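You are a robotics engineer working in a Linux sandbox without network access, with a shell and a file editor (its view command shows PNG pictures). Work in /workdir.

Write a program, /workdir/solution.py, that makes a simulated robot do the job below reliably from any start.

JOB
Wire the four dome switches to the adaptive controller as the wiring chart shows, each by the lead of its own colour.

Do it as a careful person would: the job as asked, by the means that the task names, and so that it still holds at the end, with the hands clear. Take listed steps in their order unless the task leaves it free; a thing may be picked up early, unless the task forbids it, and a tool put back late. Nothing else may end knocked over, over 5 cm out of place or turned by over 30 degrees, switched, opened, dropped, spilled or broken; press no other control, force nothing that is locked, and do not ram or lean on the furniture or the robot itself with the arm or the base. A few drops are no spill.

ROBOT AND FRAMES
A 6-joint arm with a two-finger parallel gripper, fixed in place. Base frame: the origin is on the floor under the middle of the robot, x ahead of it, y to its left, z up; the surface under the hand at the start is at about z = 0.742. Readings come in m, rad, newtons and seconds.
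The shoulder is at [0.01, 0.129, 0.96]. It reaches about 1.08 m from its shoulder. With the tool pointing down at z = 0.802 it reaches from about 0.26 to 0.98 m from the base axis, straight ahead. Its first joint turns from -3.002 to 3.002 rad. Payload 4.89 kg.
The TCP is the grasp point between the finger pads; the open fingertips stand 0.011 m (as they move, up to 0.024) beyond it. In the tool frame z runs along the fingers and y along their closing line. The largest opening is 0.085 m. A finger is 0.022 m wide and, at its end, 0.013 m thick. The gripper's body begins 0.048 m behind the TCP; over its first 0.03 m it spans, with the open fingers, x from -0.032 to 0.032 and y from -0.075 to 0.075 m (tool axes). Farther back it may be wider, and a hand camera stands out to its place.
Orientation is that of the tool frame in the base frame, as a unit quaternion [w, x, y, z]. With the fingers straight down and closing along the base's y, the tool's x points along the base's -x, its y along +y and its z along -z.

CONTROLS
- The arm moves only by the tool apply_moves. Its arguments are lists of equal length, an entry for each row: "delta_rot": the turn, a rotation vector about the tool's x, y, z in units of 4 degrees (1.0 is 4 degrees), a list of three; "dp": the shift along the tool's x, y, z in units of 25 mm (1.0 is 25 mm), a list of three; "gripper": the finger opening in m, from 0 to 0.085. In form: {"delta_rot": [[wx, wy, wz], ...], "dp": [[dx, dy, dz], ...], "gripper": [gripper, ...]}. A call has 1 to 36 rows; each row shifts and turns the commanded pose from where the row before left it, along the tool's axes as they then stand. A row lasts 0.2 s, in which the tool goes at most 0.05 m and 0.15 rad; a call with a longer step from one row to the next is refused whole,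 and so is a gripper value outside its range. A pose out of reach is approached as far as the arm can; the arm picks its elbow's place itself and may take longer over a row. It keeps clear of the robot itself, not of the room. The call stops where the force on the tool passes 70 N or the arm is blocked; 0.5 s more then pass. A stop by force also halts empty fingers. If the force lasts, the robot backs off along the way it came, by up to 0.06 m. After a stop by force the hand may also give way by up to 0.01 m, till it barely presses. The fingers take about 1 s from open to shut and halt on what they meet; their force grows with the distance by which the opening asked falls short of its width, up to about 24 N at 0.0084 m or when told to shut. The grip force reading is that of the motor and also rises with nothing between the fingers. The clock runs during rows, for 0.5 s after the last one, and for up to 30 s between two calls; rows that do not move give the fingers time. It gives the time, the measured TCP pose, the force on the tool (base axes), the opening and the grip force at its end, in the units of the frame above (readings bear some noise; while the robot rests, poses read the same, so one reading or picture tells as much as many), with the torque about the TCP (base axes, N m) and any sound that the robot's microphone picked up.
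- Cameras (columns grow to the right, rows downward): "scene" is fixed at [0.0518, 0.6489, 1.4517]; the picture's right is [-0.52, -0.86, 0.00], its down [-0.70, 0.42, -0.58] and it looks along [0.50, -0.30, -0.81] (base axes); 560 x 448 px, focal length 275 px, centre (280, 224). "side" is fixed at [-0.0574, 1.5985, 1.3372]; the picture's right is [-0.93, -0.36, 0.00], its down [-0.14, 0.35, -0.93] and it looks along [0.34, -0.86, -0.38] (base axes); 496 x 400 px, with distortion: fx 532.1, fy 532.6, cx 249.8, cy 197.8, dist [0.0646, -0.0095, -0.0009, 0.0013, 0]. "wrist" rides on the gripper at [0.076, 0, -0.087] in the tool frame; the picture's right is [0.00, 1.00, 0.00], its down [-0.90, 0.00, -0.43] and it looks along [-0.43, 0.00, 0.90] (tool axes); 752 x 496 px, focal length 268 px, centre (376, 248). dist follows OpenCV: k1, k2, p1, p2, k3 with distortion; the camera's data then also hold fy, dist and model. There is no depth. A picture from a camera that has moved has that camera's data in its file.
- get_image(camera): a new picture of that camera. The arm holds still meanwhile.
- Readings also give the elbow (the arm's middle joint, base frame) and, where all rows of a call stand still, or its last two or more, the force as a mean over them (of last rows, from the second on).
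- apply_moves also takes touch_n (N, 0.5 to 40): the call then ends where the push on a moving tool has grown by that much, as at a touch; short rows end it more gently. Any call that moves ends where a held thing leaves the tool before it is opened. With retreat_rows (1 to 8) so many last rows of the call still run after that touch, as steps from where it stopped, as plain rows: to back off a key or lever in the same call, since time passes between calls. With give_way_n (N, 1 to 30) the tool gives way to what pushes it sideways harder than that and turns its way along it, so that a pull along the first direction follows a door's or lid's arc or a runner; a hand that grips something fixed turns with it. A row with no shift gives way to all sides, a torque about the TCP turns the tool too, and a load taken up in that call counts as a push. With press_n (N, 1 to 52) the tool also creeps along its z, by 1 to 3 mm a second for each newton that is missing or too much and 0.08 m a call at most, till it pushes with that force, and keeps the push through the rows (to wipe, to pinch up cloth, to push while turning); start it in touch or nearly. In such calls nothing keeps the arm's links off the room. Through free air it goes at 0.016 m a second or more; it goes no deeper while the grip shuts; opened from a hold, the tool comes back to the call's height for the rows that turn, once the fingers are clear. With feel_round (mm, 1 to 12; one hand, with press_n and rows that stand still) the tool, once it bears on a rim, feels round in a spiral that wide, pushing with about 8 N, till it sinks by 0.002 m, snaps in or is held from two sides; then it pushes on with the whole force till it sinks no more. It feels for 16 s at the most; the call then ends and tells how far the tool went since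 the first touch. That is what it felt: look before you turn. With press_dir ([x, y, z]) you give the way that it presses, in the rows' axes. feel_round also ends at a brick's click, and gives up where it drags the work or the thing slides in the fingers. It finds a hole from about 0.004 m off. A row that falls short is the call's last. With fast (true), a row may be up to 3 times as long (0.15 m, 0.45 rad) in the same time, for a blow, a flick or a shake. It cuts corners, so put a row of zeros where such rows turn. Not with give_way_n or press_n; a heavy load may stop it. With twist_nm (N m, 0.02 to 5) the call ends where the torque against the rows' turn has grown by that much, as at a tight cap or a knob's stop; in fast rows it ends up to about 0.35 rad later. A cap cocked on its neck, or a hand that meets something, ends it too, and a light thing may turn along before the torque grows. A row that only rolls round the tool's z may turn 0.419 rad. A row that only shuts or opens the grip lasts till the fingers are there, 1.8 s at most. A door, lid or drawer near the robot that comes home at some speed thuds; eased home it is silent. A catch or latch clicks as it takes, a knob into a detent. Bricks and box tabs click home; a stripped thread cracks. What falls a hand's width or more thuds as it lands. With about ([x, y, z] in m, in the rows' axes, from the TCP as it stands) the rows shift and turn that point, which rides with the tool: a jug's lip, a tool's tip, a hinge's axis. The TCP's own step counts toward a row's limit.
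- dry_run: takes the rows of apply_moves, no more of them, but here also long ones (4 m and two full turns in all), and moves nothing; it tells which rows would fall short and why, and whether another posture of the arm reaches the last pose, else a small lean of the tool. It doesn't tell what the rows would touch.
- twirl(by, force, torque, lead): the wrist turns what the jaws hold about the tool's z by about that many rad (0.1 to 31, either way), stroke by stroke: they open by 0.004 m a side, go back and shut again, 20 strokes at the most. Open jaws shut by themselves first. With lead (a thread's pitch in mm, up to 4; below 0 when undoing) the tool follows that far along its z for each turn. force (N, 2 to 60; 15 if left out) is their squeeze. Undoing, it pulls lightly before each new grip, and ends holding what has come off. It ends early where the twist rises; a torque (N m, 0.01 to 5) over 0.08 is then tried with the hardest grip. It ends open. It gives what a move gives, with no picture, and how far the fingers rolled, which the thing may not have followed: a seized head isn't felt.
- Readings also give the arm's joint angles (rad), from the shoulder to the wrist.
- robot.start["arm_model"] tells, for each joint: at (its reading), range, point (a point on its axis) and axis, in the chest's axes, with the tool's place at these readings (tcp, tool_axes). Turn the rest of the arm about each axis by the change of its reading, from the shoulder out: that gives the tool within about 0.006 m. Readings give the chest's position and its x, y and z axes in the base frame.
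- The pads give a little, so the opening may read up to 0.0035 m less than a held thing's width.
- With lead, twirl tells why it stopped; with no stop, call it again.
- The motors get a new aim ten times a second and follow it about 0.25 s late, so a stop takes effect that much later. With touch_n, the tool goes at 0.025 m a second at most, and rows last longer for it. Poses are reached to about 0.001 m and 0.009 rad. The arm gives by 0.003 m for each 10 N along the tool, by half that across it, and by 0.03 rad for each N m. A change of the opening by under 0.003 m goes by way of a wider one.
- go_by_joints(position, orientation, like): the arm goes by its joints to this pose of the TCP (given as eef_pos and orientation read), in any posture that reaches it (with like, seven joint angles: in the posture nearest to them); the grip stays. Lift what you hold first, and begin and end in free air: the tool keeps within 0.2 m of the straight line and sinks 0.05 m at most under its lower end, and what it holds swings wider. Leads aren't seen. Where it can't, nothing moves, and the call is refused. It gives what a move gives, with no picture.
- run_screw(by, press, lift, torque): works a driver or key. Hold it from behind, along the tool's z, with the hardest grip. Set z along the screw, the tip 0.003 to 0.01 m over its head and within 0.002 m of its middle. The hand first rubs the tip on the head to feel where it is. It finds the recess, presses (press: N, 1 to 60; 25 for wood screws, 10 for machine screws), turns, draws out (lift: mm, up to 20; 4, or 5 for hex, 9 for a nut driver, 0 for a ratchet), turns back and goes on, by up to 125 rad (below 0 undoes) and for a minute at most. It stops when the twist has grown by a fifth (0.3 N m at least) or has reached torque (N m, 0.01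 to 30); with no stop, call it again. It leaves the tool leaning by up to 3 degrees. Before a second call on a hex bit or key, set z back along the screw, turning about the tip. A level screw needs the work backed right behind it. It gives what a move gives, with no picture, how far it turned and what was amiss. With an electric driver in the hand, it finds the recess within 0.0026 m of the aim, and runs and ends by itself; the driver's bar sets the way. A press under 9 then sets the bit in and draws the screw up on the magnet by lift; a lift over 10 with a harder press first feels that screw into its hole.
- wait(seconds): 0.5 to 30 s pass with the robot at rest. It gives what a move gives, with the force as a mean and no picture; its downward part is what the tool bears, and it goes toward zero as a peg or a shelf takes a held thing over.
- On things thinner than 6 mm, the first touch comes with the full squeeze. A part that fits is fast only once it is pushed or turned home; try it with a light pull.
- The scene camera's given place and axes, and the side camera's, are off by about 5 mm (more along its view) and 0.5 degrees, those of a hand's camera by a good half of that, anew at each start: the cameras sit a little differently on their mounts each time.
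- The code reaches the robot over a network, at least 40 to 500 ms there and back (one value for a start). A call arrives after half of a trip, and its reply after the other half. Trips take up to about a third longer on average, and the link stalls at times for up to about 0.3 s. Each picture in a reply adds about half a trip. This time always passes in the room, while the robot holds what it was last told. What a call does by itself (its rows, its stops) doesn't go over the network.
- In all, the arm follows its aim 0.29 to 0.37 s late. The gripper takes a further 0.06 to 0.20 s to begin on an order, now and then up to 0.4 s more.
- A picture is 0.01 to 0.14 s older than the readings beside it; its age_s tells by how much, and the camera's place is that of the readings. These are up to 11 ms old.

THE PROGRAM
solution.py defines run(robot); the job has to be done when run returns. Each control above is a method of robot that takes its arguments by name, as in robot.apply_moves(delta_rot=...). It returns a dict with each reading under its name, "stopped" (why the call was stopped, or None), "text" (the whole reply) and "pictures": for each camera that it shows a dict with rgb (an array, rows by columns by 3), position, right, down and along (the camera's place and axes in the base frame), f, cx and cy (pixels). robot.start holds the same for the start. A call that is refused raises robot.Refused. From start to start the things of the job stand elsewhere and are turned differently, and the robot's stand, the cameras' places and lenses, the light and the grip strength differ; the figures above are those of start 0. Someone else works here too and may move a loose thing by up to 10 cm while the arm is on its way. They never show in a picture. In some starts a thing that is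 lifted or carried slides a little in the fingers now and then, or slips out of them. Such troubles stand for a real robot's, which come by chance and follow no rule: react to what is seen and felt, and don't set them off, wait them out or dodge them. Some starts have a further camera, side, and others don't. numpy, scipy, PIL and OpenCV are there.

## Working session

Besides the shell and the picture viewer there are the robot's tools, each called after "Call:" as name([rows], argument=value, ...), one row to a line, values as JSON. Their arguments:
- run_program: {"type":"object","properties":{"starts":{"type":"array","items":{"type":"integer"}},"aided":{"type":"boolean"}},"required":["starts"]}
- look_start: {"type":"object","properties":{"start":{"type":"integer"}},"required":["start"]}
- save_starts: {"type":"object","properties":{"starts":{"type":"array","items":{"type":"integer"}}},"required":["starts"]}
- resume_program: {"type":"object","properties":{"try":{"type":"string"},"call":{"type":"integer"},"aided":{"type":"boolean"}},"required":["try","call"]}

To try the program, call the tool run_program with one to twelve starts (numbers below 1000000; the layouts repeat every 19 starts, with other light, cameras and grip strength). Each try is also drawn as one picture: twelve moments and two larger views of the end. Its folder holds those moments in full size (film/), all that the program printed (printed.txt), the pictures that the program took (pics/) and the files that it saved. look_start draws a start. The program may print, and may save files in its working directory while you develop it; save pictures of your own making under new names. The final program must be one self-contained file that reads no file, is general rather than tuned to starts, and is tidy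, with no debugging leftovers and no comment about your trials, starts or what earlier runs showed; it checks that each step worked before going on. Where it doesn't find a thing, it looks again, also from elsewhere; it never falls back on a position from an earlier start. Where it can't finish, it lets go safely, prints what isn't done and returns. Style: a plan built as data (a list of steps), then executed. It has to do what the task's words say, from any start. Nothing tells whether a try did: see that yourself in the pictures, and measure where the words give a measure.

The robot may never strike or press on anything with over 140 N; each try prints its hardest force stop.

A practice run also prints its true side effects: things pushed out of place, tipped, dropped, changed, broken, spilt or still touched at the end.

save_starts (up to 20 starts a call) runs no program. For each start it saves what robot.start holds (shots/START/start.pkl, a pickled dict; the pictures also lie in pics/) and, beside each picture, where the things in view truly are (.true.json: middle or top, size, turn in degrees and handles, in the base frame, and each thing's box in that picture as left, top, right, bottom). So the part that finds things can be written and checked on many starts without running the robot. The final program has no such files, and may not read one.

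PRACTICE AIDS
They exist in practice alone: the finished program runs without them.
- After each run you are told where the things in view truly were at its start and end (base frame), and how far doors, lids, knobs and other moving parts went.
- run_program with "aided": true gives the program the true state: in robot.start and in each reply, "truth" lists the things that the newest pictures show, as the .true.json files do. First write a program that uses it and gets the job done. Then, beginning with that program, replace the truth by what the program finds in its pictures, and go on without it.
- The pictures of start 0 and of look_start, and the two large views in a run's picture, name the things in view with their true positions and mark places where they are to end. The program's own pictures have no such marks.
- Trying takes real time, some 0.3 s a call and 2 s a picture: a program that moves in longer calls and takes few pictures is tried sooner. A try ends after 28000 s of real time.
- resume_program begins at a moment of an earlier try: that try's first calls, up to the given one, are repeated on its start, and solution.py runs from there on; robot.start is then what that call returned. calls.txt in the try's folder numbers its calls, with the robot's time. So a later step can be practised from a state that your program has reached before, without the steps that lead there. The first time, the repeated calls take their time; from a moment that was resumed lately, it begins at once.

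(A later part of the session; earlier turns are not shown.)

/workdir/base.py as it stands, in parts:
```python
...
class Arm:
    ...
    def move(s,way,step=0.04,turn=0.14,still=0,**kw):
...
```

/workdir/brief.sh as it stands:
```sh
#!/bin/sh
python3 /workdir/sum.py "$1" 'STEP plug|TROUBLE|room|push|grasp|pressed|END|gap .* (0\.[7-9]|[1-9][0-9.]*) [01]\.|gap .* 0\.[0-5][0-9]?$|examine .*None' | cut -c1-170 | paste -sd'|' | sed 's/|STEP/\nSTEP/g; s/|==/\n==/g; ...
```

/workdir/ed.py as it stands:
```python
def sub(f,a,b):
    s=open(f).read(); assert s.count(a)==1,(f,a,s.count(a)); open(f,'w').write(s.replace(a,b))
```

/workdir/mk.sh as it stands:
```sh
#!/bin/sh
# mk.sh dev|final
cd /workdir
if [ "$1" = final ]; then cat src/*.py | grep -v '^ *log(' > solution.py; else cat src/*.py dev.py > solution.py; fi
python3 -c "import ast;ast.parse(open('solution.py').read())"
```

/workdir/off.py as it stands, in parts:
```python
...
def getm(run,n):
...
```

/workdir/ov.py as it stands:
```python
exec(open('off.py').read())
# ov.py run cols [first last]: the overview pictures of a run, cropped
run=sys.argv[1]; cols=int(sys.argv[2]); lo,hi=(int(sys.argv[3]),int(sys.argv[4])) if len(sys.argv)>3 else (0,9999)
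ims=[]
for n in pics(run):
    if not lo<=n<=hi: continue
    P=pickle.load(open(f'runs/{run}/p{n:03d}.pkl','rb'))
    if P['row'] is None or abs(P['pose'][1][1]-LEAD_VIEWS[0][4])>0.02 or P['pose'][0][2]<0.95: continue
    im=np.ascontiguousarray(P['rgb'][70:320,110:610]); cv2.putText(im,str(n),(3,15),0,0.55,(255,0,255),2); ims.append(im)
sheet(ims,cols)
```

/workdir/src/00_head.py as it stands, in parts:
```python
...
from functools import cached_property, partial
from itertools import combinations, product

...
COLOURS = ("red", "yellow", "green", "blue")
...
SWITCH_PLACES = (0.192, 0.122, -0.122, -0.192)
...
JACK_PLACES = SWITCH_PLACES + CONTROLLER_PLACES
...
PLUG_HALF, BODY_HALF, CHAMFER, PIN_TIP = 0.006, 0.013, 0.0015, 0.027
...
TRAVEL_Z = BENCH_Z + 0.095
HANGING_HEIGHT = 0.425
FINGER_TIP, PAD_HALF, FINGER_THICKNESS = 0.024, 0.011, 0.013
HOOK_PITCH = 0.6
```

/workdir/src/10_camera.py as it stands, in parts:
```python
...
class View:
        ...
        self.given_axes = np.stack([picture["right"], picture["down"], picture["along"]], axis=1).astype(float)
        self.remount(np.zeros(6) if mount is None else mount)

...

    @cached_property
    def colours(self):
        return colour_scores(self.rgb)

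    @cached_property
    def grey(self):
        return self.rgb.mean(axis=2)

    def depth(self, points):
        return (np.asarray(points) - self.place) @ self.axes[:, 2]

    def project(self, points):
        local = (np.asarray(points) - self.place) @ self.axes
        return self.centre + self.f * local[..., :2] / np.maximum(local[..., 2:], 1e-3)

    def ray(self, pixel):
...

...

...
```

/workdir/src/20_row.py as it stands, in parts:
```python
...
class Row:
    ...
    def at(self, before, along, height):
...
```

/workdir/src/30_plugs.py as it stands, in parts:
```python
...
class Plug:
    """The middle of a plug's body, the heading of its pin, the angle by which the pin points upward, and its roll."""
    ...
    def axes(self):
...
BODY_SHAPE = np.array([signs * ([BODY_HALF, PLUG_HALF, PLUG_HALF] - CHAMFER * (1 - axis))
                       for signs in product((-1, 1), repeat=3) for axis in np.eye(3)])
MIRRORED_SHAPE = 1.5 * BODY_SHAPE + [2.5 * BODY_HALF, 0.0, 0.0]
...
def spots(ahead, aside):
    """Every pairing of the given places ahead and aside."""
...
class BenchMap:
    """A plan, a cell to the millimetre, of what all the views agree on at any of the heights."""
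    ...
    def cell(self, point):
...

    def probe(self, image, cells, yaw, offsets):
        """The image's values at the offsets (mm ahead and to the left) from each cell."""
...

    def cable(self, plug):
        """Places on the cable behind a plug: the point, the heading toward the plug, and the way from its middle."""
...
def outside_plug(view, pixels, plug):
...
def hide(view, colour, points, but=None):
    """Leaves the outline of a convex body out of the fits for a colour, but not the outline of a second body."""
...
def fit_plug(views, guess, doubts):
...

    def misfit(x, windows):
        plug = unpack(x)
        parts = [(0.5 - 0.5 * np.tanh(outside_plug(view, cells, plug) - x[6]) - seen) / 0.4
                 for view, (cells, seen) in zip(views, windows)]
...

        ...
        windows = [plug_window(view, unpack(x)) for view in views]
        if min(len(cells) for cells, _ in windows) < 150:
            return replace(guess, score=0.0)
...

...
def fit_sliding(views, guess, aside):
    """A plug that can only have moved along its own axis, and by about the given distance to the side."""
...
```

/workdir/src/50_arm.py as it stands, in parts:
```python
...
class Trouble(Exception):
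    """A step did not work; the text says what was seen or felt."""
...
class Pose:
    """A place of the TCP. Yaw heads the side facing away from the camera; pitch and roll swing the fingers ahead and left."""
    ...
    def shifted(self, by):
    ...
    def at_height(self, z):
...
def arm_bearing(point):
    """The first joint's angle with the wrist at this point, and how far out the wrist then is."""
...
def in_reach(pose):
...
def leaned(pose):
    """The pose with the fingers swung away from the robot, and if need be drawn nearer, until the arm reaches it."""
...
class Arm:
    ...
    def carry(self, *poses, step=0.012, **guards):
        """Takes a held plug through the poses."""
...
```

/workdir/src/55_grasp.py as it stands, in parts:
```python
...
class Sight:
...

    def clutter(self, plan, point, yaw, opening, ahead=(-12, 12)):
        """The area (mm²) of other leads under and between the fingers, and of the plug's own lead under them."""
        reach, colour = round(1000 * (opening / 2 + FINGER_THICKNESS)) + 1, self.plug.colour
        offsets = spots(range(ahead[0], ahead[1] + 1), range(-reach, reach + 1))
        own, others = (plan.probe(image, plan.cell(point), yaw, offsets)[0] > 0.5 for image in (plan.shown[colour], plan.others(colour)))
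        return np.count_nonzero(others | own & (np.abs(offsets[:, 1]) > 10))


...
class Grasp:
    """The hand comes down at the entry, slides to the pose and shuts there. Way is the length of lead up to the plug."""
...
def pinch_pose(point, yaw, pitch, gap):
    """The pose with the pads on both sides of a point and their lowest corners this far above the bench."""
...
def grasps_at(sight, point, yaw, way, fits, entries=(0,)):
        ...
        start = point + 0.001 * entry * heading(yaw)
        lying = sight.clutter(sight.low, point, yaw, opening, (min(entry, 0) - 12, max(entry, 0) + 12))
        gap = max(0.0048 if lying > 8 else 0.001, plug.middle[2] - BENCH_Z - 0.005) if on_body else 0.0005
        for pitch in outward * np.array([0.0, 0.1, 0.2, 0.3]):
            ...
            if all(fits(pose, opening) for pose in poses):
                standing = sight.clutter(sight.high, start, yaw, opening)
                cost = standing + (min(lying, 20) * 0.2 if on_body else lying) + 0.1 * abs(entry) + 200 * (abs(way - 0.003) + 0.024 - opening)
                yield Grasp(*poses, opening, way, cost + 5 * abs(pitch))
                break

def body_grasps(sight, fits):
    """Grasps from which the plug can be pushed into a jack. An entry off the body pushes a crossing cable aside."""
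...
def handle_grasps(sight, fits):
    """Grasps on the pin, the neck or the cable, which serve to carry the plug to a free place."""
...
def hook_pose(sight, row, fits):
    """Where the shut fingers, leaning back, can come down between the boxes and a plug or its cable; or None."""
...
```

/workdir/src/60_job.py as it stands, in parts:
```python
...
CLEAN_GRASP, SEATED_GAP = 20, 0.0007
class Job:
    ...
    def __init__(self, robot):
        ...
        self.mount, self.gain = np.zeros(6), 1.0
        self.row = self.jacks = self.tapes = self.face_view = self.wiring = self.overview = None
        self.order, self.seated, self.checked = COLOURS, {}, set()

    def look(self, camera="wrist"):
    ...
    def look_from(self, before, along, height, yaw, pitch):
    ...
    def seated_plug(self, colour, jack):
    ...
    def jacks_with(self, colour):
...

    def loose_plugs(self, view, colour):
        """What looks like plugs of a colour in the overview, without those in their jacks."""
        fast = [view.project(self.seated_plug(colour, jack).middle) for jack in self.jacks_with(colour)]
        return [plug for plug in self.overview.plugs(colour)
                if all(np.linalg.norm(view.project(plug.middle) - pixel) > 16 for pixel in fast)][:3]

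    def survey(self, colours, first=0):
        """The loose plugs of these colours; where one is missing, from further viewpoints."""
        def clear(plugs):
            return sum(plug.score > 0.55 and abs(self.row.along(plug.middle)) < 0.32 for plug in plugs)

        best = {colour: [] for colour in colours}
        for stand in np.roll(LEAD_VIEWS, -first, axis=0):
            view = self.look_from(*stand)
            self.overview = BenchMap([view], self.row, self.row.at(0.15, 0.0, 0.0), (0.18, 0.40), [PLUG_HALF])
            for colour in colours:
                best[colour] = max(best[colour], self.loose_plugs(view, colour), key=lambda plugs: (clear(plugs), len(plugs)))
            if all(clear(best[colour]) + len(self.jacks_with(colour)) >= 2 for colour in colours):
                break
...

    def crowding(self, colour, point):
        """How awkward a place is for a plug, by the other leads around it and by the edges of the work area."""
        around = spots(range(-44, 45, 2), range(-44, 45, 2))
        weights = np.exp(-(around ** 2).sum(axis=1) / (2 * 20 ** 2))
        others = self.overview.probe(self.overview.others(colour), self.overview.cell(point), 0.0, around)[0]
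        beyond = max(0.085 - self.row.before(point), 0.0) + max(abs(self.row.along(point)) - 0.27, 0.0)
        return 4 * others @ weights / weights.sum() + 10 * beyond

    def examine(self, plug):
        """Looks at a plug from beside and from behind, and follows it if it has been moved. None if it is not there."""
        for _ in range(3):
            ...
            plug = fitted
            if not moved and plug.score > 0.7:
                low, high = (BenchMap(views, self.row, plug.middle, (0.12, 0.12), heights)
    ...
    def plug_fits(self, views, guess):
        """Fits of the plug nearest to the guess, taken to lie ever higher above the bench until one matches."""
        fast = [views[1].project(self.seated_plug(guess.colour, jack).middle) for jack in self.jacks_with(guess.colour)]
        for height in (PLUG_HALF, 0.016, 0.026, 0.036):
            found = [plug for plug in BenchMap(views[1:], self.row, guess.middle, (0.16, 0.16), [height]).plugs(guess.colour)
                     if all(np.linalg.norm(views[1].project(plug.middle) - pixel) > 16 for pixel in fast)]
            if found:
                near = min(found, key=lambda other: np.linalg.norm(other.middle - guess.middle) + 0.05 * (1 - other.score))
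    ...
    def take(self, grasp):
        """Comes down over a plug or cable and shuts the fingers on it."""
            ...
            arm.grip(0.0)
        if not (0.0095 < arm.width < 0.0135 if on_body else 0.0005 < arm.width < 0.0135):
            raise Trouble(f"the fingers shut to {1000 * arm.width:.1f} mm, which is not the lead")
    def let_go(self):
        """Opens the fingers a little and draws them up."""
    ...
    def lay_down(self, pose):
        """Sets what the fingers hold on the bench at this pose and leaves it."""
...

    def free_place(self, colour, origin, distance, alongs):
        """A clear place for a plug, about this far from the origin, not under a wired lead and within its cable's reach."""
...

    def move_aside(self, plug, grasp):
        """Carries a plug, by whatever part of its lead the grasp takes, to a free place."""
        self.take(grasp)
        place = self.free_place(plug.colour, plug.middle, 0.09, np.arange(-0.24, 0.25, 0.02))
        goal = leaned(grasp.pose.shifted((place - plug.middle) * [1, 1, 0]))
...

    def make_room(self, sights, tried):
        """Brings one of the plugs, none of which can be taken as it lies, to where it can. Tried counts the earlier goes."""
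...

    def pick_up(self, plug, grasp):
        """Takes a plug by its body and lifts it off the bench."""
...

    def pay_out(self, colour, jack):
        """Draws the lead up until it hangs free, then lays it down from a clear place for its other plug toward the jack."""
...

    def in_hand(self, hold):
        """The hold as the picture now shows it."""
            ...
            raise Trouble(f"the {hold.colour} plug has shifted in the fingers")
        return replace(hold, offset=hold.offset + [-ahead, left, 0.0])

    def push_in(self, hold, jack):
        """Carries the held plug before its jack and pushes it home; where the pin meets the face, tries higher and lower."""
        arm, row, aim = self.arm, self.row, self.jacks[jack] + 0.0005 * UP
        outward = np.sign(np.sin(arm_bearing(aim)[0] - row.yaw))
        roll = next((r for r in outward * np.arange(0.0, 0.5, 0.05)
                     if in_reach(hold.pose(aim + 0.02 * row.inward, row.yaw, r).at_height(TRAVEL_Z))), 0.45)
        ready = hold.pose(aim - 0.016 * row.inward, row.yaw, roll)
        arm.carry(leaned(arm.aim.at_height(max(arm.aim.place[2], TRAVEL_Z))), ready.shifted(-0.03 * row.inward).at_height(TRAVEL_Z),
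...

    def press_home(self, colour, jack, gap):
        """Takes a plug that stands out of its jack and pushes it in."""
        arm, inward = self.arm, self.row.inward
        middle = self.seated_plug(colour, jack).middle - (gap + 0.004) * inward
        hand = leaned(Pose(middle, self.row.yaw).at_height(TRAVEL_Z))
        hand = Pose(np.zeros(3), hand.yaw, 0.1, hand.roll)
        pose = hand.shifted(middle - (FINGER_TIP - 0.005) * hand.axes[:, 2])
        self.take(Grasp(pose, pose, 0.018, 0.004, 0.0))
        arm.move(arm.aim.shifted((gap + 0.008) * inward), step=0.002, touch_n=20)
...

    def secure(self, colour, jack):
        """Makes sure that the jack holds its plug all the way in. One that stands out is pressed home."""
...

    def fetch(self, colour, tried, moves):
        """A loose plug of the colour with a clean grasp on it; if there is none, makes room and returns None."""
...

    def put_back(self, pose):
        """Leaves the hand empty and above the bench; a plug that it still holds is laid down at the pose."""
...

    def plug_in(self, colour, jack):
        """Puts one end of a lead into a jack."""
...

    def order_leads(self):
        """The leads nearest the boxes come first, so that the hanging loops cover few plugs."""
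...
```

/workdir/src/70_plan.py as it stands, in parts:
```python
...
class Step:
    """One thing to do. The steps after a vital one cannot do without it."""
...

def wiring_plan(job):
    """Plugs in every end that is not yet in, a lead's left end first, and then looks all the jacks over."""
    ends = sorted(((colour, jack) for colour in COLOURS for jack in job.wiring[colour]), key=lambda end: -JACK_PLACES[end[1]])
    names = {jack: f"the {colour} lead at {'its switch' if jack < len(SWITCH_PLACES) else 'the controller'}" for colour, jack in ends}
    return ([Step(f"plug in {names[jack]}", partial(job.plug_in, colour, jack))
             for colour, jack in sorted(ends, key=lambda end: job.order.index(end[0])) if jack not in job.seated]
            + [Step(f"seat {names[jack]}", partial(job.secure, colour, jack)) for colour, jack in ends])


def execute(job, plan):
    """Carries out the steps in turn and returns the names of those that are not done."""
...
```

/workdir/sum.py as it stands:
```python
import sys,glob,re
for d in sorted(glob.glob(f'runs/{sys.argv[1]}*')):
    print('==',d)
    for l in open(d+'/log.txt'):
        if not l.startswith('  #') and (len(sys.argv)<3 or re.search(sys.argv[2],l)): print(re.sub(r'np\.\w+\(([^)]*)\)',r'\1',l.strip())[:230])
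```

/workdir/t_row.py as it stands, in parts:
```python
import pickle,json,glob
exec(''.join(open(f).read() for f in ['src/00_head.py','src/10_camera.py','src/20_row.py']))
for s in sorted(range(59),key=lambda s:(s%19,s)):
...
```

View /workdir/v/m.png

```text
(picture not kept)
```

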